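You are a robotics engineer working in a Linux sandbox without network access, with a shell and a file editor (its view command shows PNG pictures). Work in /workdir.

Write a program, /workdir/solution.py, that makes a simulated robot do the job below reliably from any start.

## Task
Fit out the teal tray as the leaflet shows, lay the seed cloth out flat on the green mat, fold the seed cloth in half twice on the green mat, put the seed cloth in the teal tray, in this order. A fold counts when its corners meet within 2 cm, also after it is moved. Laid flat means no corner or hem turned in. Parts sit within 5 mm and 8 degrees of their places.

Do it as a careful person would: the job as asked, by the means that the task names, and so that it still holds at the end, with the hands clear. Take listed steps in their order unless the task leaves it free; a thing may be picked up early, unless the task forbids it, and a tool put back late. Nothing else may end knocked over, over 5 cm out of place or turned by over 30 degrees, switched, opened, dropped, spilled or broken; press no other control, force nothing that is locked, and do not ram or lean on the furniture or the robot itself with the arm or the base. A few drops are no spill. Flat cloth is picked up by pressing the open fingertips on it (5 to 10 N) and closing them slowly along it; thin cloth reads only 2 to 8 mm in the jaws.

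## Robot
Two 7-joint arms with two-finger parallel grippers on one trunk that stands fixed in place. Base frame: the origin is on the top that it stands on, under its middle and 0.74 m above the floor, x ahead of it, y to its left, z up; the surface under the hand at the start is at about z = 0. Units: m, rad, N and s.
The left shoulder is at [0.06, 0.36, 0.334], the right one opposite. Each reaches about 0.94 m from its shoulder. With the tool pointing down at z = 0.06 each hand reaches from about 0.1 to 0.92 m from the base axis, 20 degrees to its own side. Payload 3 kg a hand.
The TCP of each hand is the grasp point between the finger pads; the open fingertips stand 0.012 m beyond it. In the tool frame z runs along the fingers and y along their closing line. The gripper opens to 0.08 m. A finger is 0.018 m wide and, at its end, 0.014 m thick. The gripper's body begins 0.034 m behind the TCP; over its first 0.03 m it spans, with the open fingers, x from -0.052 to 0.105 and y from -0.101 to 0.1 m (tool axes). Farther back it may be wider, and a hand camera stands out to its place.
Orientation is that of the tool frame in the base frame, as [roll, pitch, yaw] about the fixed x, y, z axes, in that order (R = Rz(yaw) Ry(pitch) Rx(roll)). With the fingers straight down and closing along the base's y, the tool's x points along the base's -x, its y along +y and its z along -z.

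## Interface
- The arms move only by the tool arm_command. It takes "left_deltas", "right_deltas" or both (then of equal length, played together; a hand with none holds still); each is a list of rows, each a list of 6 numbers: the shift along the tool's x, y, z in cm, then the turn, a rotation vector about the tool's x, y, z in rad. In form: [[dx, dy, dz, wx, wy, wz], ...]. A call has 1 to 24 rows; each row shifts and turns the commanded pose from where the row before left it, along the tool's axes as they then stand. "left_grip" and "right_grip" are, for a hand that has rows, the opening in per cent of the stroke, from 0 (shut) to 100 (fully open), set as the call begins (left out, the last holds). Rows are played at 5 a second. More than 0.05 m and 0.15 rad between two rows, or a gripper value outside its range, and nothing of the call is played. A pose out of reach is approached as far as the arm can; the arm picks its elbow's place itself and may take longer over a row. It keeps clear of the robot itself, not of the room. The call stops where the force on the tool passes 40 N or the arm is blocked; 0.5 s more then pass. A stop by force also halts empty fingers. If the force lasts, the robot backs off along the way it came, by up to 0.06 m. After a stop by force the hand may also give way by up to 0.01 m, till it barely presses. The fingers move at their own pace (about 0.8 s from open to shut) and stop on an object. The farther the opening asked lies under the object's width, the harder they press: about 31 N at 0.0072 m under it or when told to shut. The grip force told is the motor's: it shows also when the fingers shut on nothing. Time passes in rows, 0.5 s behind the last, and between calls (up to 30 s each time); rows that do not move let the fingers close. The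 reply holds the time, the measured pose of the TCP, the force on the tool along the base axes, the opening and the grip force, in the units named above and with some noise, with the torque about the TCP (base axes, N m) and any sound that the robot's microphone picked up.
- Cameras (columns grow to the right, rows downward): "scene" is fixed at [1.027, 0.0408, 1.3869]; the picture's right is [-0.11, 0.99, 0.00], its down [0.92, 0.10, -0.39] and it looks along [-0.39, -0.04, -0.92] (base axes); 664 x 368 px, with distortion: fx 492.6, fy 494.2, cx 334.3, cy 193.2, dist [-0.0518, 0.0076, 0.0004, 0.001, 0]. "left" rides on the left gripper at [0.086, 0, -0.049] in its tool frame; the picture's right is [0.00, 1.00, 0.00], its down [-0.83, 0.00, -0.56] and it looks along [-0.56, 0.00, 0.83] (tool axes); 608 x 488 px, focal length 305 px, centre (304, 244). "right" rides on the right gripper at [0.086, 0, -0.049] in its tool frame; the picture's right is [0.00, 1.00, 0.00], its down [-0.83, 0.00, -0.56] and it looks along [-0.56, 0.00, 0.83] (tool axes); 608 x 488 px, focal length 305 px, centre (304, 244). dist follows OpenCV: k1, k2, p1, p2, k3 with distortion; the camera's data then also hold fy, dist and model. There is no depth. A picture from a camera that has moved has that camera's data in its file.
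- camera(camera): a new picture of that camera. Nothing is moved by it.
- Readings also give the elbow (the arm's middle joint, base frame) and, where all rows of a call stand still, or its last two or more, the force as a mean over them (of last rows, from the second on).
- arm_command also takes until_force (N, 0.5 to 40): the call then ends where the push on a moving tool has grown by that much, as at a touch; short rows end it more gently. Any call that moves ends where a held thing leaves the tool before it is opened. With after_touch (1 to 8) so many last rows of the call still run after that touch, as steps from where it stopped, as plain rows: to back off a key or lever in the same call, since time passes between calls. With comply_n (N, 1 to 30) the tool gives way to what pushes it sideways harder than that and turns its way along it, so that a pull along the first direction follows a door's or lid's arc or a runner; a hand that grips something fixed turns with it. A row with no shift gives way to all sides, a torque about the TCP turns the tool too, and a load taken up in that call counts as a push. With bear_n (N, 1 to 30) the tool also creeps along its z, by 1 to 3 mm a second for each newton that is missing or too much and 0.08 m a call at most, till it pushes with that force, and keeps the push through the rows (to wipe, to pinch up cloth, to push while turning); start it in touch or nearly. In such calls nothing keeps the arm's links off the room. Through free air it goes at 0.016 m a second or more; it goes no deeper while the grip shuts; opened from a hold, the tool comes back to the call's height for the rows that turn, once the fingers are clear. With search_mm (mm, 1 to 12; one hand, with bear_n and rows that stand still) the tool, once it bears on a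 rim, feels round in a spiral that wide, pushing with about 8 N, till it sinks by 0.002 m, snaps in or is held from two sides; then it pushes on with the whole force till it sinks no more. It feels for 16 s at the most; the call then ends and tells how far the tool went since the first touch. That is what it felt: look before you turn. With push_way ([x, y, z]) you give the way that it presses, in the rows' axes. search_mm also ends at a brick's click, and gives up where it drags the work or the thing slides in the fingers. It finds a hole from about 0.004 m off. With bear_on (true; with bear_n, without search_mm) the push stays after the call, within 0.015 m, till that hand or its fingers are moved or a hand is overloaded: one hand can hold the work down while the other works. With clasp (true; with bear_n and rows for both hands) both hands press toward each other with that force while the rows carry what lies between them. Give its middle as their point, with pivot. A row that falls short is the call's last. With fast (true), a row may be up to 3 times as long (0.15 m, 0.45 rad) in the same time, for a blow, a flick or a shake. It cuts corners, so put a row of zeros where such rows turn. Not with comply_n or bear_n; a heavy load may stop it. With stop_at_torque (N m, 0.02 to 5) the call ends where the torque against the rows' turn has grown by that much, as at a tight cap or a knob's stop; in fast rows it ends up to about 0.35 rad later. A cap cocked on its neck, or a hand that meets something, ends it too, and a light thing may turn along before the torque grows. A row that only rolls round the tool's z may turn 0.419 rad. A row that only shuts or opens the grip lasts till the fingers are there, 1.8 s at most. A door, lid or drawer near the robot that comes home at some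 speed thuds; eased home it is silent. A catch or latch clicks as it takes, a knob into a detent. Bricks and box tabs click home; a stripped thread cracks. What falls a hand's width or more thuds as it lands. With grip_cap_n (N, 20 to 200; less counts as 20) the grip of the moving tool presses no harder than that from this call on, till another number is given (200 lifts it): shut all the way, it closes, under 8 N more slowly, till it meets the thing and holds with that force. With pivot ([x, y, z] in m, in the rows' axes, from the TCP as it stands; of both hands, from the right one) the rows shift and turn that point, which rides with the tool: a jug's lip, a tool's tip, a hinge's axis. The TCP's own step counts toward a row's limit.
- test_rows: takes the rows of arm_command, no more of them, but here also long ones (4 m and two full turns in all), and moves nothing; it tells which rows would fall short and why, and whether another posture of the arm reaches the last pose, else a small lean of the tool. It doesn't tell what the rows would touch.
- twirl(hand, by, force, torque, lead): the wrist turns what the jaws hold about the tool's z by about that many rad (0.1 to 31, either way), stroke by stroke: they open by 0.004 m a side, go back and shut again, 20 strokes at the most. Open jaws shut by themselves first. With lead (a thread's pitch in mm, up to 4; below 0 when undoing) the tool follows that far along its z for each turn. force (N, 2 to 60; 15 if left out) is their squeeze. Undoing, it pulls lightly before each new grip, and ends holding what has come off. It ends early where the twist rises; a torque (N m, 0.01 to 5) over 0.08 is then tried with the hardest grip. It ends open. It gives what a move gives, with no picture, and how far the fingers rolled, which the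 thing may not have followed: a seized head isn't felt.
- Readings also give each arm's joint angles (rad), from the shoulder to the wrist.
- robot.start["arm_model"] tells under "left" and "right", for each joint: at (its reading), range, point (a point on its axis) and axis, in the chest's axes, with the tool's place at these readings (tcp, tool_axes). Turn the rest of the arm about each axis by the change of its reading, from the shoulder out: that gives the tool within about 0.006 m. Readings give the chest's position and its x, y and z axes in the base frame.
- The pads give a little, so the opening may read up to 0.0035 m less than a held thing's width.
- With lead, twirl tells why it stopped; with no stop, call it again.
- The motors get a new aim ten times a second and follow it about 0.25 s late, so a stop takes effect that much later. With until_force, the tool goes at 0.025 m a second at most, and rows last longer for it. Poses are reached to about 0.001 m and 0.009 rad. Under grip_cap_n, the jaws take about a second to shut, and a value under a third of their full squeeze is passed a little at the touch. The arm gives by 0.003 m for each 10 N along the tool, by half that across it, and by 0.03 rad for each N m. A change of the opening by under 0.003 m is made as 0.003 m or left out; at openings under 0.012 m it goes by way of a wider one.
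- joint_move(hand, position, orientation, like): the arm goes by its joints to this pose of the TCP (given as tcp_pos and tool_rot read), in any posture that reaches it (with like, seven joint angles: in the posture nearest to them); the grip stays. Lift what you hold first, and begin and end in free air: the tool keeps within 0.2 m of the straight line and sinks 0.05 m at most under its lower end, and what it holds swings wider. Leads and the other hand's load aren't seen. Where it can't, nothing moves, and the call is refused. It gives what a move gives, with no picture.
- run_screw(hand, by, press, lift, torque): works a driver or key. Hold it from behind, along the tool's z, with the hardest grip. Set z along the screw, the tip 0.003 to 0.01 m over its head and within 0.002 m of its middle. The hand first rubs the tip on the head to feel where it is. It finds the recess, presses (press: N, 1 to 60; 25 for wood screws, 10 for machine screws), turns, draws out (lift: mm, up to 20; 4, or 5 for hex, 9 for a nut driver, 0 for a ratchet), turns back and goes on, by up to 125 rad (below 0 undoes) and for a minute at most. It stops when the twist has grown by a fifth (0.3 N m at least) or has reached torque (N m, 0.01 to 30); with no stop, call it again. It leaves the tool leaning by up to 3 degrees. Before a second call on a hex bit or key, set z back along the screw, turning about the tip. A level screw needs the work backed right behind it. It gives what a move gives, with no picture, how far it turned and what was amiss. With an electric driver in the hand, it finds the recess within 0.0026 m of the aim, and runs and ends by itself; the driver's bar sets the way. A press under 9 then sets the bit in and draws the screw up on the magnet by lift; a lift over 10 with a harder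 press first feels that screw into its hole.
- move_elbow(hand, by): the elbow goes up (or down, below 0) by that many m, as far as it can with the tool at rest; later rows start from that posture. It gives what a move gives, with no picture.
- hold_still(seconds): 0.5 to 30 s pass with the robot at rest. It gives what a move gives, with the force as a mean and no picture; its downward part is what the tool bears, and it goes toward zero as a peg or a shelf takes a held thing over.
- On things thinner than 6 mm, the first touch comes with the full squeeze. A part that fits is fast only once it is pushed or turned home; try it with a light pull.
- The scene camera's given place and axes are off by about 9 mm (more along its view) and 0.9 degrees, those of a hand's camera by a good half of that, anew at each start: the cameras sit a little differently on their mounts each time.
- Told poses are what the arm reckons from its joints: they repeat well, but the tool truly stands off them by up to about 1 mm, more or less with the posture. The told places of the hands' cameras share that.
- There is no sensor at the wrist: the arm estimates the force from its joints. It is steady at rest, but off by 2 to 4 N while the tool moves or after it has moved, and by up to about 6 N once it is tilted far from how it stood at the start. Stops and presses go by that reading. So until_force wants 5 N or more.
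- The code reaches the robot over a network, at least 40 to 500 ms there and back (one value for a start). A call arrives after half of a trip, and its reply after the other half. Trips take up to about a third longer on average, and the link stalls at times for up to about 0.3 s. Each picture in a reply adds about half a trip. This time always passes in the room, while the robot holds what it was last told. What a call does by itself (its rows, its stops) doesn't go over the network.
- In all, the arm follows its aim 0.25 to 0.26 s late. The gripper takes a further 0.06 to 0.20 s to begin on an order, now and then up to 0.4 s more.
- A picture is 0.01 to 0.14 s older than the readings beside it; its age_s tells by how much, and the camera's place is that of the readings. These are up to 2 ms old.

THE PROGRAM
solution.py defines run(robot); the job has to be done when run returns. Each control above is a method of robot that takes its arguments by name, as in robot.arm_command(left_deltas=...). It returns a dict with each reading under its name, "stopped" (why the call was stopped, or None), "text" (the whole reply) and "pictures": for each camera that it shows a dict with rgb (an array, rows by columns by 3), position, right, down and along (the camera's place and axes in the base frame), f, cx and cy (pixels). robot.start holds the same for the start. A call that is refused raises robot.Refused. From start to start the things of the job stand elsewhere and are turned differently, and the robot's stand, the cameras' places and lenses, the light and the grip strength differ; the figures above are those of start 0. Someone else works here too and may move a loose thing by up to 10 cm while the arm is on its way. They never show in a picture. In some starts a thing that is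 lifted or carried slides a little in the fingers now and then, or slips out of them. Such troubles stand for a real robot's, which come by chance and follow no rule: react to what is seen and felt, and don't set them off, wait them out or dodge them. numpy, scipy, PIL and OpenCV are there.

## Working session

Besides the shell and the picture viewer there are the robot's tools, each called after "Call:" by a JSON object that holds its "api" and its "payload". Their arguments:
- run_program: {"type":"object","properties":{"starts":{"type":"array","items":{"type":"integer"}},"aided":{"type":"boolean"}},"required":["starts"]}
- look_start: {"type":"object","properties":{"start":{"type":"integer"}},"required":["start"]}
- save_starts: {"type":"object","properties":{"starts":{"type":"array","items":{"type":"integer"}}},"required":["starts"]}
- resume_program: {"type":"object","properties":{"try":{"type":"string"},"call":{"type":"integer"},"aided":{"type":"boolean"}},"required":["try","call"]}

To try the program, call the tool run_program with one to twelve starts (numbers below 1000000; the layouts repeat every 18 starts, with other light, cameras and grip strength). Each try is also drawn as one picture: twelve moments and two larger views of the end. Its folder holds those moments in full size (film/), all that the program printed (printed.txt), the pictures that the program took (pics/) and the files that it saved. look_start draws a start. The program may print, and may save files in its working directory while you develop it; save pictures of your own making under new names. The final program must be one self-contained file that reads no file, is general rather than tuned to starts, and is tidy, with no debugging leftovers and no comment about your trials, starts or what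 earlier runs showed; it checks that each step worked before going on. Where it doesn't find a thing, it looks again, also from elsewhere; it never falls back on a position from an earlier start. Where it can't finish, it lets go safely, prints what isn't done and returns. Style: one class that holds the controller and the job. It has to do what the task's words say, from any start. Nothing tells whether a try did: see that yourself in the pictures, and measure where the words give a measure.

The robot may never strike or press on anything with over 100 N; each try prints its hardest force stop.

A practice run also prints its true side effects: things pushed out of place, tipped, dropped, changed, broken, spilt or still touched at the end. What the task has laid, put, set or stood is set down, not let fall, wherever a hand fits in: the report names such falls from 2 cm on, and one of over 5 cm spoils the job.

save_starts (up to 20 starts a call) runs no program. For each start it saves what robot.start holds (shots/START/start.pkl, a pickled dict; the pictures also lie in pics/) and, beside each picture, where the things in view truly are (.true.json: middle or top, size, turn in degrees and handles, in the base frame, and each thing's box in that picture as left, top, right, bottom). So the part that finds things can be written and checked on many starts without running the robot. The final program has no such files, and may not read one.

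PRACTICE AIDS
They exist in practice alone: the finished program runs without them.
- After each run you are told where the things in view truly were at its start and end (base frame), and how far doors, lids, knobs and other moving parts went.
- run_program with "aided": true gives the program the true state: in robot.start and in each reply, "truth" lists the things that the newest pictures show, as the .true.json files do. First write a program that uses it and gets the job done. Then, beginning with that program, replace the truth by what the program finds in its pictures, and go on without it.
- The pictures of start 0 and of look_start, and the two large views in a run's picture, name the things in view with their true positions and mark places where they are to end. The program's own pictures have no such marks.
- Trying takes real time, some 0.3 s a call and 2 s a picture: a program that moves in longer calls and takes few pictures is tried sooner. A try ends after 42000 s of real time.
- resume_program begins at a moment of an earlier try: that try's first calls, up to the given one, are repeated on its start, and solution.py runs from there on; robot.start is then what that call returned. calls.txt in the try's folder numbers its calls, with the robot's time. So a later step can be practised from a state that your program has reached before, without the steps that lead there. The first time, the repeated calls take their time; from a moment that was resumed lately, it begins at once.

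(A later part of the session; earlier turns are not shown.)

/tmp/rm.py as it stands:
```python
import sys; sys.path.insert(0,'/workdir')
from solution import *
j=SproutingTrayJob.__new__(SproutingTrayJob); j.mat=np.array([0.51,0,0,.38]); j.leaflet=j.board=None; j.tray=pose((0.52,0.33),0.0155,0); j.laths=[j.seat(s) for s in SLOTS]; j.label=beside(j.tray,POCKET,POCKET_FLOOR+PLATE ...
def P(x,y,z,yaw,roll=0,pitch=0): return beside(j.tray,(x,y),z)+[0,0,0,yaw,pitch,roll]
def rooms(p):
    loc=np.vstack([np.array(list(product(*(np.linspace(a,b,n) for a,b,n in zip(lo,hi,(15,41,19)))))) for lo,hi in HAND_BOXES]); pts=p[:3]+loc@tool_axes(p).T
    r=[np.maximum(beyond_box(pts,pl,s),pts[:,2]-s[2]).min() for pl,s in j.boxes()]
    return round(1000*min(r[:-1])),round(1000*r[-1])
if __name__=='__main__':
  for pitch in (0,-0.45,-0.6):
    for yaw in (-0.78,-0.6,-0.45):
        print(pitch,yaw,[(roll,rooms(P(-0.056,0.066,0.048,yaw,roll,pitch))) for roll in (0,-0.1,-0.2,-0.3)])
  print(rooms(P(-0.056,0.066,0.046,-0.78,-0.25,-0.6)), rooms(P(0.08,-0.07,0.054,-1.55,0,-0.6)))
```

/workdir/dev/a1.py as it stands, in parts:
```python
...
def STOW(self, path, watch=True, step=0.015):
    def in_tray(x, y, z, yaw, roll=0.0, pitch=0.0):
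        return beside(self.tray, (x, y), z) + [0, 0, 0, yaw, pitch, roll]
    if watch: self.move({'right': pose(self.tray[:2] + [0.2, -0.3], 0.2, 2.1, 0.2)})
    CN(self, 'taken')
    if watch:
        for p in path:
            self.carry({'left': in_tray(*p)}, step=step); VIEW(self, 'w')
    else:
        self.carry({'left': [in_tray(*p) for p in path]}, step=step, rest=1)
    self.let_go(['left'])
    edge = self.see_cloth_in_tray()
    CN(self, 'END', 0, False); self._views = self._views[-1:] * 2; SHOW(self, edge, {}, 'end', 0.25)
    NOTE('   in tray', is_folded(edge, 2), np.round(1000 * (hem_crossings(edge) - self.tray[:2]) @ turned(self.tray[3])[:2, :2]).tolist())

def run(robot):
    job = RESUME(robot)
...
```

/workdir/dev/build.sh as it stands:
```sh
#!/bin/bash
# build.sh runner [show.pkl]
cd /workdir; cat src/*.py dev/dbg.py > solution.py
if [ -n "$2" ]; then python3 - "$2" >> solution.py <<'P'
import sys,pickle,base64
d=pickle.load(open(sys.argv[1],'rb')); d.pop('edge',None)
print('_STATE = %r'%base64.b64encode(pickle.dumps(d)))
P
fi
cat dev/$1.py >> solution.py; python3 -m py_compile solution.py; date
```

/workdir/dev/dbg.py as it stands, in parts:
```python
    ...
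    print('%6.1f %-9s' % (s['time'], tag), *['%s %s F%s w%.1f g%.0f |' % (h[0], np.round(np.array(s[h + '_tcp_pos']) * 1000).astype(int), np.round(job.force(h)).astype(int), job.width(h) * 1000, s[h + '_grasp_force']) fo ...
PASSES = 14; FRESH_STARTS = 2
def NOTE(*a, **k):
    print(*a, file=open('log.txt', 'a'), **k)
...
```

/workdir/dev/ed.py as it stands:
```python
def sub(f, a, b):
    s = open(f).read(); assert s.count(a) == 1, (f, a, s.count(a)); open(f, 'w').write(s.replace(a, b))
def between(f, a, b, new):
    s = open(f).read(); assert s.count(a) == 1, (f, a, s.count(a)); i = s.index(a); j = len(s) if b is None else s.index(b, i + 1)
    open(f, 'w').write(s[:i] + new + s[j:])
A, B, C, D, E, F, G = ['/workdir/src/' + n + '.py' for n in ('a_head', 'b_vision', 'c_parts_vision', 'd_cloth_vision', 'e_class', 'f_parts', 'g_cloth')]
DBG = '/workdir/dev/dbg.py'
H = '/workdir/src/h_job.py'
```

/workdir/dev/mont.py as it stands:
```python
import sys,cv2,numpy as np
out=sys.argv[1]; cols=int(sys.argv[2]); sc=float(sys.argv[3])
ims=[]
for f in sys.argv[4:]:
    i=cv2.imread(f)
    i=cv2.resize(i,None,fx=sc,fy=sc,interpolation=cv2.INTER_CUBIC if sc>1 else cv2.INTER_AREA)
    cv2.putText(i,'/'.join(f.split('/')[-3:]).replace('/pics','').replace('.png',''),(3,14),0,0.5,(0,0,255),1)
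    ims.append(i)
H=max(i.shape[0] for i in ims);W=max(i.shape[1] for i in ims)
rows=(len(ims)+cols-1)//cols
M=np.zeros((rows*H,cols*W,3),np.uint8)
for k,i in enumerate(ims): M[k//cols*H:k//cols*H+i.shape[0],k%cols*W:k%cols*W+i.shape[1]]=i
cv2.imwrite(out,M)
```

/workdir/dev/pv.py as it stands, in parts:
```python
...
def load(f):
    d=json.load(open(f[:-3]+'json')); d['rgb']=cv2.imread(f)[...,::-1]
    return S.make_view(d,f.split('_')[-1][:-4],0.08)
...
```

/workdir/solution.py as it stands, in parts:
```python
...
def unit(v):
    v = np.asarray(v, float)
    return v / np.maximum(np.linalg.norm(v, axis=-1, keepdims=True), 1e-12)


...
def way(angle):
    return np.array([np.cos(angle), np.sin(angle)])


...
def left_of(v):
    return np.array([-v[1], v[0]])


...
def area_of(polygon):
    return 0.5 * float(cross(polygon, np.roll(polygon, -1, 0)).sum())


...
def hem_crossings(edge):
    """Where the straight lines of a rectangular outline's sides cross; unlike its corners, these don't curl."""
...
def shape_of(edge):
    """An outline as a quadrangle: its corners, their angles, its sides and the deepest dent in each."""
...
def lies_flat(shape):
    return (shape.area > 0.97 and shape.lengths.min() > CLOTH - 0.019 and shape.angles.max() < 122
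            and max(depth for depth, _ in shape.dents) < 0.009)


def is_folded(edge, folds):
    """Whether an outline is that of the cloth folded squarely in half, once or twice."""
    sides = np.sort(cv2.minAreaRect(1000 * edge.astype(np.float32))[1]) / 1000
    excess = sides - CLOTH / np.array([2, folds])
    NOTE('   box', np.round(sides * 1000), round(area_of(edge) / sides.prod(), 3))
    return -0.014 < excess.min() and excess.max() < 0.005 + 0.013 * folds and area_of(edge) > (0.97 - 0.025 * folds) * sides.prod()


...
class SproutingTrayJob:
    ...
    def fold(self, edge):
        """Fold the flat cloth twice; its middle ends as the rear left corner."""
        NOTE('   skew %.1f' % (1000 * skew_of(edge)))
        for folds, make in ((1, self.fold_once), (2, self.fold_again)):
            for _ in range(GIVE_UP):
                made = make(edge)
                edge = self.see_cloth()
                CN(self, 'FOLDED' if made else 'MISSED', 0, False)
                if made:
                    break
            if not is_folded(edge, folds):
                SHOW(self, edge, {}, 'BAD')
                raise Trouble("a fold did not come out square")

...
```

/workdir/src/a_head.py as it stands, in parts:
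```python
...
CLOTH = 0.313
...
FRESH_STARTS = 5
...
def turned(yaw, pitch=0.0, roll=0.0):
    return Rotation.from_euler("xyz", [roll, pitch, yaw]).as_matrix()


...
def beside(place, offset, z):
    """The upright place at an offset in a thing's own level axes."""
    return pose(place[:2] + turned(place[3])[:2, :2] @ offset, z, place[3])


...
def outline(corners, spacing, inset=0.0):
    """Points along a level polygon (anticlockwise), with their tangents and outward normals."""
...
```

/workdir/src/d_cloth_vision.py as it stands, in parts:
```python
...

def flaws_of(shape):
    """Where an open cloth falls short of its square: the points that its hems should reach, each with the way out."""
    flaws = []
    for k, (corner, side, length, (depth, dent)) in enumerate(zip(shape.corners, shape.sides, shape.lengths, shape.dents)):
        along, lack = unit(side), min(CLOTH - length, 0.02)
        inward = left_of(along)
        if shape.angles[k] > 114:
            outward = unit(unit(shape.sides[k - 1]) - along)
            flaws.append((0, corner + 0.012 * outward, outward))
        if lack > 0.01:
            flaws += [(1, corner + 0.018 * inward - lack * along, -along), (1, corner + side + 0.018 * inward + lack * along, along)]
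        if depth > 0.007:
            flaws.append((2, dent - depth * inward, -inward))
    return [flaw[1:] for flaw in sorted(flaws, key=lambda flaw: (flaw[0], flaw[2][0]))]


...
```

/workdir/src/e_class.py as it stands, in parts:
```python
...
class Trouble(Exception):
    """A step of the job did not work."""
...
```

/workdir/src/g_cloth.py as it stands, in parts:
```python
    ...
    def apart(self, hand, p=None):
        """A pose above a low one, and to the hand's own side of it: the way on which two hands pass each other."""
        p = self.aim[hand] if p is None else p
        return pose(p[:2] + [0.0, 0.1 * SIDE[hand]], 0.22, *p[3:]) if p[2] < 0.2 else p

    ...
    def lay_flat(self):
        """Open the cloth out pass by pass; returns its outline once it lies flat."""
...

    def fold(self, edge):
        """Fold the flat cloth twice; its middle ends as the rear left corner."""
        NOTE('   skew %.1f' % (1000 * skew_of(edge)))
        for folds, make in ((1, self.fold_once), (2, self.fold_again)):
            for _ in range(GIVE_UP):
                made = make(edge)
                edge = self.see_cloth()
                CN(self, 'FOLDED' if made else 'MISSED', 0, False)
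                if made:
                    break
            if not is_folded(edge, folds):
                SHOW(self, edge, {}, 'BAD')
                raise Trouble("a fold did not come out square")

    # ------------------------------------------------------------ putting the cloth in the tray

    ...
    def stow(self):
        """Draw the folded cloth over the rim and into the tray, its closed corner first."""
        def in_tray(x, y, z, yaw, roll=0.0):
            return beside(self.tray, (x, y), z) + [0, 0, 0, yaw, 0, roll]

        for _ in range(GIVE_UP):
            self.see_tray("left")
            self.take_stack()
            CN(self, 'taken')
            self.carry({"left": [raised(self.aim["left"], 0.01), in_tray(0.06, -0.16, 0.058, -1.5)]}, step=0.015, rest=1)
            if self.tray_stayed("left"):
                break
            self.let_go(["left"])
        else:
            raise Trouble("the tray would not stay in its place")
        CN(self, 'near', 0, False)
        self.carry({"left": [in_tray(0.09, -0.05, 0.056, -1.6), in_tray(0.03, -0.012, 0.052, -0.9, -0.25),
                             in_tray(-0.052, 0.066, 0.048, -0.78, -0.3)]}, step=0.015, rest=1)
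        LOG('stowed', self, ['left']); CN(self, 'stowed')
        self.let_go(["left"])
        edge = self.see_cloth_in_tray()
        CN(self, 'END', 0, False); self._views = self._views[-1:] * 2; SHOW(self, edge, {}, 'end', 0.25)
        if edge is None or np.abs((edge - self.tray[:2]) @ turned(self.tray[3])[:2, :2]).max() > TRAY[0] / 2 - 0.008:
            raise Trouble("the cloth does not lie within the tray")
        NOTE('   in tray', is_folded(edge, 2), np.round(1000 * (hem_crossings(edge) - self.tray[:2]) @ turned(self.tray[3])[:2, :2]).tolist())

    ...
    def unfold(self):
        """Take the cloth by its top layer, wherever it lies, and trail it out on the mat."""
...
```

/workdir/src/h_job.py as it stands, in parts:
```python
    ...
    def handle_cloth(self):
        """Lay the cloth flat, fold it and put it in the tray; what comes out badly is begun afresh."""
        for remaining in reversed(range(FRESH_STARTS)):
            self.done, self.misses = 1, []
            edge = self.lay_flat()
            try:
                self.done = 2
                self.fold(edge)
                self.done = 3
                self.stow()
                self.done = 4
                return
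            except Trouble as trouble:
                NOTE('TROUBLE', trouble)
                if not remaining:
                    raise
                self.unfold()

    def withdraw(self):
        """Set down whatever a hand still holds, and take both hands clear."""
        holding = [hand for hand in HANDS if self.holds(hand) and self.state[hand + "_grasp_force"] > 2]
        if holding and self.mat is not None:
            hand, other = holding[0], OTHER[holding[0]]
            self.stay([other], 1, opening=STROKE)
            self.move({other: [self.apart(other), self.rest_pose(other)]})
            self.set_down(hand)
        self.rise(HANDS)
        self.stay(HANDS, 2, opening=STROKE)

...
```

View /workdir/v/a.png

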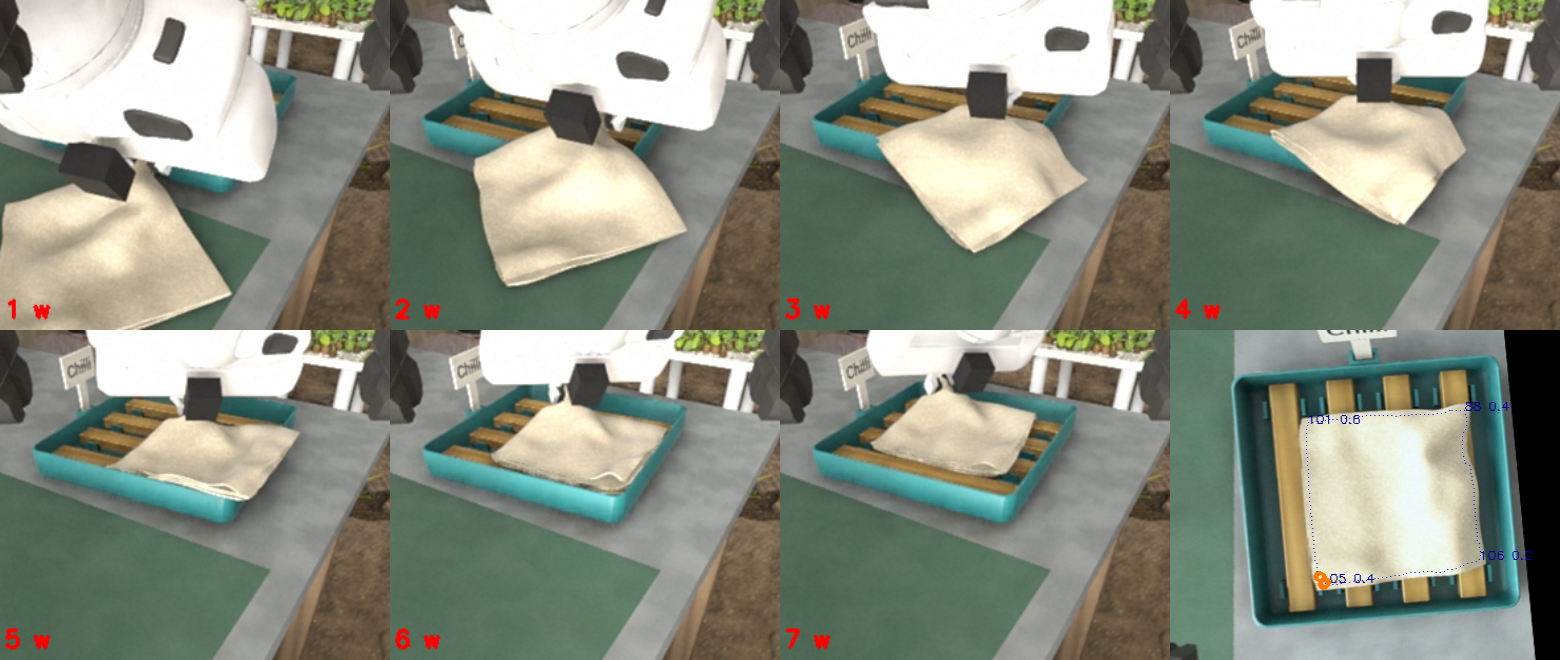

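```bash
cd /workdir && python3 - <<'P'
import sys; sys.path.insert(0,'dev')
from ed import *
sub(G,'''        """Draw the folded cloth over the rim and into the tray, its closed corner first."""
        def in_tray(x, y, z, yaw, roll=0.0):
            return beside(self.tray, (x, y), z) + [0, 0, 0, yaw, 0, roll]
''','''        """Draw the folded cloth over the rim and into the tray, its closed corner first.

        The hand leans over the cloth, which keeps the layers from rising in a cone and shifting.
        """
        def in_tray(x, y, z, yaw, roll=0.0):
            return beside(self.tray, (x, y), z) + [0, 0, 0, yaw, -0.6, roll]
''')
sub(G,"in_tray(0.06, -0.16, 0.058, -1.5)","in_tray(0.06, -0.16, 0.054, -1.5)")
sub(G,'''[in_tray(0.09, -0.05, 0.056, -1.6), in_tray(0.03, -0.012, 0.052, -0.9, -0.25),
                             in_tray(-0.052, 0.066, 0.048, -0.78, -0.3)]''','''[in_tray(0.08, -0.07, 0.054, -1.55), in_tray(0.06, -0.022, 0.051, -1.3),
                             in_tray(0.01, 0.021, 0.05, -1.0, -0.05), in_tray(-0.055, 0.062, 0.05, -0.55, -0.15)]''')
P
python3 -c "
import sys; sys.path.insert(0,'/tmp')
from rm import *
print(rooms(P(-0.055,0.062,0.05,-0.55,-0.15,-0.6)), [rooms(P(*(np.array([-0.055,0.062,0.05,-0.55,-0.15,-0.6])*k+(1-k)*np.array([0.01,0.021,0.05,-1,-0.05,-0.6])))) for k in (0.5,0.7,0.85)])"
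ls runs/108_start19/snap*; grep "CN\|TROUB\|box" runs/108_start19/log.txt | tail -28 | cut -c1-120;  python3 dev/mont.py v/a.png 4 0.7 runs/108_start19/snap_0[1-8].png
```

```text
(13, 12) [(24, 21), (16, 15), (14, 14)]
runs/108_start19/snap_01.png
runs/108_start19/snap_02.png
runs/108_start19/snap_03.png
runs/108_start19/snap_04.png
runs/108_start19/snap_05.png
runs/108_start19/snap_06.png
runs/108_start19/snap_07.png
runs/108_start19/snap_08.png
runs/108_start19/snap_09.png
runs/108_start19/snap_10.png
runs/108_start19/snap_11.png
runs/108_start19/snap_12.png
runs/108_start19/snap_13.png
runs/108_start19/snap_14.png
runs/108_start19/snap_15.png
   CN astride [[588,-140,1],[590,142,17],[589,150,7],[592,-135,1]] pairs 6 13 all 290 0.075
   CN pinched [[588,-141,1],[597,122,18],[596,134,6],[591,-136,1]] pairs 6 17 all 275 0.075
   CN MISSED [[589,-145,1],[595,132,18],[594,142,7],[592,-140,1]] pairs 6 15 all 287 0.044
   CN astride [[542,-136,1],[583,129,15],[580,138,5],[546,-132,1]] pairs 6 14 all 277 0.092
   CN pinched [[542,-136,1],[583,130,15],[580,138,5],[546,-132,1]] pairs 6 13 all 277 0.092
   CN MISSED [[535,-134,1],[590,132,19],[587,143,7],[540,-131,1]] pairs 6 17 all 282 0.052
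   CN astride [[483,-106,1],[563,147,18],[559,156,7],[492,-106,2]] pairs 9 15 all 273 0.081
   CN pinched [[478,-106,1],[574,127,24],[564,151,8],[487,-107,2]] pairs 9 31 all 271 0.081
   CN MISSED [[476,-111,1],[573,129,23],[563,152,8],[486,-112,1]] pairs 10 29 all 277 0.057
   CN astride [[439,-56,1],[575,125,23],[565,151,7],[472,-103,6]] pairs 32 58 all 270 0.074
   CN pinched [[440,-58,1],[597,107,25],[585,140,7],[470,-106,6]] pairs 39 57 all 272 0.074
   CN turned [[633,83,112],[624,-124,77],[640,-59,1],[606,17,23]] pairs 86 101 all 210 0.197
   CN laid [[583,90,11],[589,-119,31],[672,-103,6],[679,32,8]] pairs 88 112 all 213 0.065
   CN FOLDED [[588,91,10],[599,-125,25],[675,-103,5],[678,33,8]] pairs 82 107 all 217 0.069
   box [164. 210.] 0.687
TROUBLE a fold did not come out square
   CN pinched [[408,-155,17],[408,163,17],[671,160,10],[669,-153,1]] pairs 261 263 all 410 0.028
   CN up [[751,-155,-37],[747,161,-35],[774,162,-41],[774,-151,-42]] pairs 24 28 all 318 0.112
   CN laid [[620,-155,1],[619,164,1],[620,161,12],[622,-150,5]] pairs 7 11 all 319 0.025
   CN FOLDED [[620,-155,1],[619,164,1],[620,161,12],[622,-150,5]] pairs 7 11 all 319 0.012
   box [163. 319.] 0.96
   CN astride [[592,-143,1],[588,148,1],[589,145,12],[594,-138,5]] pairs 7 11 all 291 0.073
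   CN pinched [[591,-143,1],[594,129,1],[596,126,11],[593,-139,5]] pairs 6 11 all 272 0.073
   CN turned [[604,-31,1],[632,-79,29],[650,-94,45],[605,-40,4]] pairs 10 28 all 90 0.184
   CN laid [[702,-36,10],[670,-78,2],[662,-87,9],[694,-42,2]] pairs 13 14 all 65 0.031
   CN FOLDED [[703,-35,11],[671,-78,2],[663,-87,11],[694,-42,2]] pairs 15 15 all 66 0.026
   box [179. 193.] 0.794
TROUBLE a fold did not come out square
```

View /workdir/v/a.png

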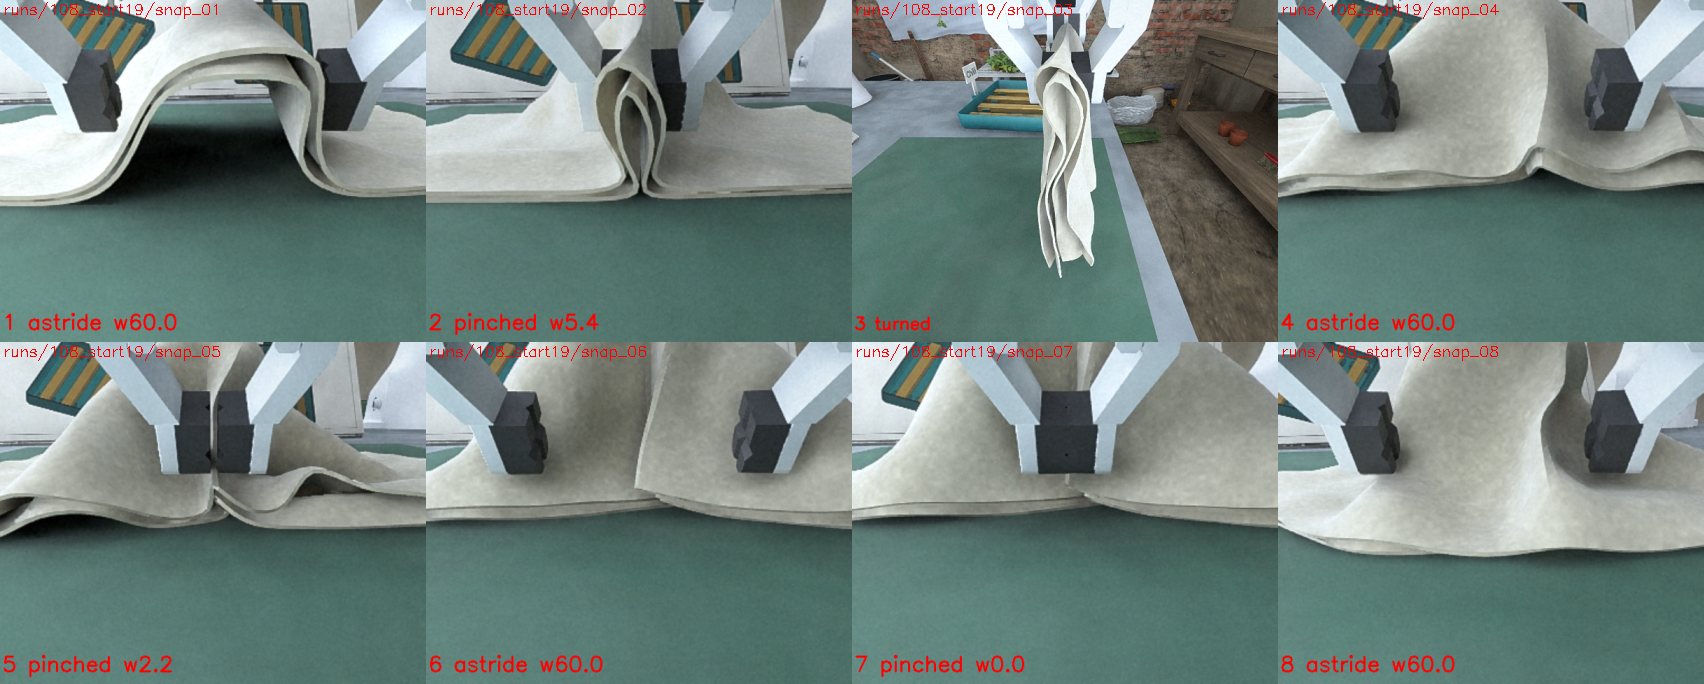

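```bash
cd /workdir && python3 - <<'P'
import sys; sys.path.insert(0,'dev')
from ed import *
sub(G,'''                if made:
                    break
''','''                if made or not (lies_flat(shape_of(edge)) or is_folded(edge, 1)):
                    break
''')
P
dev/build.sh r_all; cat > dev/t_cut.py <<'P'
import sys,glob,re,pickle; sys.path.insert(0,'/workdir')
from solution import *
for d in sorted(sum([glob.glob('runs/%s_*'%r) for r in sys.argv[1:]],[]),key=lambda s:int(s.split('start')[1])):
    out=''
    for l in open(d+'/log.txt'):
        m=re.match(r'show (\d+) (take|end)',l)
        if not m: continue
        s=pickle.load(open(d+'/show_%02d.pkl'%int(m[1]),'rb')); e=s['edge']
        if e is None: continue
        c=np.array(s['truth'][0]['own_corners']); X=hem_crossings(e); k=np.argmax(X@way(-np.pi/4)); u=unit(X[k]-X.mean(0))
        cut=X[k]@u-(e@u).max(); top=e[e@u>(e@u).max()-0.005]@left_of(u)
        box=np.sort(cv2.minAreaRect(1000*e.astype(np.float32))[1])
        out+=' | %s 3d %2.0f anti %2.0f diag %2.0f z %2.0f: cut %2.0f wid %2.0f box %3.0f %3.0f %.2f'%(m[2],1000*np.linalg.norm(c[:,None]-c,axis=-1).max(),1000*np.ptp(c[:,:2]@left_of(u)),1000*np.ptp(c[:,:2]@u),1000*np.ptp(c[:,2]),1000*cut,1000*np.ptp(top),*box,1e6*area_of(e)/box.prod())
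        if m[2]=='end': print(d.split('start')[1],out); out=''
P
python3 dev/t_cut.py 108
```

```text
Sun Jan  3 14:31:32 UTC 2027
18  | take 3d 14 anti 10 diag  8 z 11: cut  5 wid 19 box 160 164 0.95 | end 3d 16 anti 10 diag 13 z  9: cut  5 wid 16 box 156 163 0.93
18  | take 3d 23 anti 20 diag 10 z  9: cut  9 wid 17 box 162 165 0.94 | end 3d 22 anti 20 diag  5 z  8: cut  9 wid 11 box 161 166 0.92
19  | take 3d 16 anti  4 diag  6 z 16: cut  3 wid 13 box 160 163 0.96 | end 3d 16 anti  5 diag  9 z 15: cut  1 wid 11 box 163 164 0.94
21  | take 3d 14 anti 12 diag  7 z  2: cut  5 wid 21 box 161 165 0.95 | end 3d 12 anti 10 diag  6 z  3: cut  5 wid 12 box 162 169 0.93
21  | take 3d 12 anti 12 diag  7 z  4: cut  3 wid 13 box 161 164 0.97 | end 3d 28 anti 25 diag 12 z  7: cut 16 wid 28 box 167 171 0.87
22  | take 3d 16 anti 14 diag 10 z  6: cut  7 wid 23 box 160 169 0.95 | end 3d 17 anti 13 diag 13 z  6: cut  9 wid 13 box 164 166 0.87
22  | take 3d 10 anti  9 diag  8 z  4: cut  3 wid 13 box 161 165 0.97 | end 3d 11 anti  7 diag  8 z  5: cut  7 wid 11 box 160 161 0.91
23  | take 3d 17 anti 13 diag 10 z 11: cut  6 wid 21 box 161 167 0.96 | end 3d 16 anti 11 diag 13 z 10: cut  9 wid 20 box 165 167 0.90
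23  | take 3d 11 anti 10 diag  6 z  9: cut  1 wid 15 box 160 166 0.95 | end 3d 12 anti  8 diag  5 z  8: cut  8 wid 14 box 166 166 0.89
24  | take 3d 10 anti  8 diag  4 z  5: cut  4 wid 17 box 161 164 0.96 | end 3d 12 anti  8 diag  9 z  6: cut  6 wid 14 box 164 166 0.90
24  | take 3d 13 anti  8 diag  5 z 12: cut  3 wid 15 box 160 164 0.96 | end 3d 11 anti  8 diag  3 z 10: cut  6 wid 15 box 159 165 0.94
25  | take 3d  9 anti  6 diag  6 z  6: cut  3 wid 13 box 160 163 0.96 | end 3d 16 anti 15 diag  6 z  5: cut 16 wid 23 box 162 165 0.86
25  | take 3d 11 anti  7 diag  8 z  8: cut  2 wid 15 box 158 167 0.95 | end 3d 13 anti 11 diag  5 z  8: cut  6 wid 16 box 162 165 0.92
27  | take 3d  9 anti  6 diag  5 z  5: cut  4 wid 13 box 161 165 0.97 | end 3d 18 anti 18 diag  6 z  6: cut 18 wid 24 box 165 168 0.88
27  | take 3d 16 anti 11 diag  8 z 16: cut  3 wid 12 box 163 168 0.95 | end 3d 19 anti 19 diag  7 z 12: cut 14 wid 22 box 164 168 0.86
28  | take 3d 11 anti  7 diag  9 z  6: cut  3 wid 15 box 160 163 0.97 | end 3d 10 anti  8 diag  6 z  6: cut  5 wid 17 box 164 166 0.90
28  | take 3d 17 anti  7 diag  7 z 16: cut  2 wid 10 box 161 162 0.96 | end 3d 18 anti  5 diag  6 z 18: cut  3 wid 13 box 161 164 0.93
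29  | take 3d 11 anti  7 diag  6 z  8: cut  3 wid 15 box 160 164 0.97 | end 3d 12 anti  9 diag  5 z  8: cut  6 wid 11 box 157 164 0.92
29  | take 3d 21 anti 13 diag  3 z 19: cut  8 wid 24 box 160 164 0.97 | end 3d 24 anti 12 diag 12 z 20: cut 10 wid 18 box 163 166 0.90
```

```bash
cd /workdir && python3 - <<'P'
import sys; sys.path.insert(0,'dev')
from ed import *
sub(D,'''def flaws_of(shape):''','''def bluntness(edge):
    """How much is missing from the twice folded cloth's front right corner: a sign of how far its own corners lie apart."""
    corners = hem_crossings(edge)
    corner = corners[np.argmax(corners @ way(-np.pi / 4))]
    NOTE('   blunt %.1f' % (1000 * ((corner - edge) @ unit(corner - corners.mean(0))).min()))
    return ((corner - edge) @ unit(corner - corners.mean(0))).min()


def flaws_of(shape):''')
sub(G,'''    def fold(self, edge):
        """Fold the flat cloth twice; its middle ends as the rear left corner."""''','''    def fold(self, edge):
        """Fold the flat cloth twice, so that its middle ends as the rear left corner; returns its outline."""''')
sub(G,'''                raise Trouble("a fold did not come out square")
''','''                raise Trouble("a fold did not come out square")
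        return edge
''')
sub(G,"its closed corner first.\n","its closed corner first; returns its outline there.\n")
sub(G,'''@ turned(self.tray[3])[:2, :2]).tolist())
''','''@ turned(self.tray[3])[:2, :2]).tolist())
        return edge
''')
between(H,'''        for remaining in reversed(range(FRESH_STARTS)):''','''    def withdraw''','''        for attempt in range(1, FRESH_STARTS + 1):
            self.done, self.misses = 1, []
            edge = self.lay_flat()
            allowed = 0.0065 + 0.001 * attempt
            try:
                self.done = 2
                if bluntness(self.fold(edge)) > allowed:
                    raise Trouble("the cloth's corners do not meet")
                self.done = 3
                edge = self.stow()
                if bluntness(edge) > allowed + 0.004 or area_of(edge) < 0.23 * CLOTH ** 2:
                    raise Trouble("the cloth did not stay folded in the tray")
                self.done = 4
                return
            except Trouble as trouble:
                NOTE('TROUBLE', trouble)
                if attempt == FRESH_STARTS:
                    raise
                self.unfold()

''')
sub(DBG,"PASSES = 14; FRESH_STARTS = 2","FRESH_STARTS = 2")
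P
grep -h "^show.* end" runs/108_*/log.txt runs/11[2-9]*/log.txt runs/12*/log.txt | awk '{printf $5" "}'; dev/build.sh r_all
```

```text
0.24 0.25 0.25 0.26 0.25 0.24 0.24 0.25 0.25 0.25 0.25 0.23 0.25 0.25 0.24 0.25 0.25 0.24 0.25 0.24 0.22 0.25 0.22 0.23 0.25 0.25 0.26 0.25 0.25 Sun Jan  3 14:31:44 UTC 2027
```

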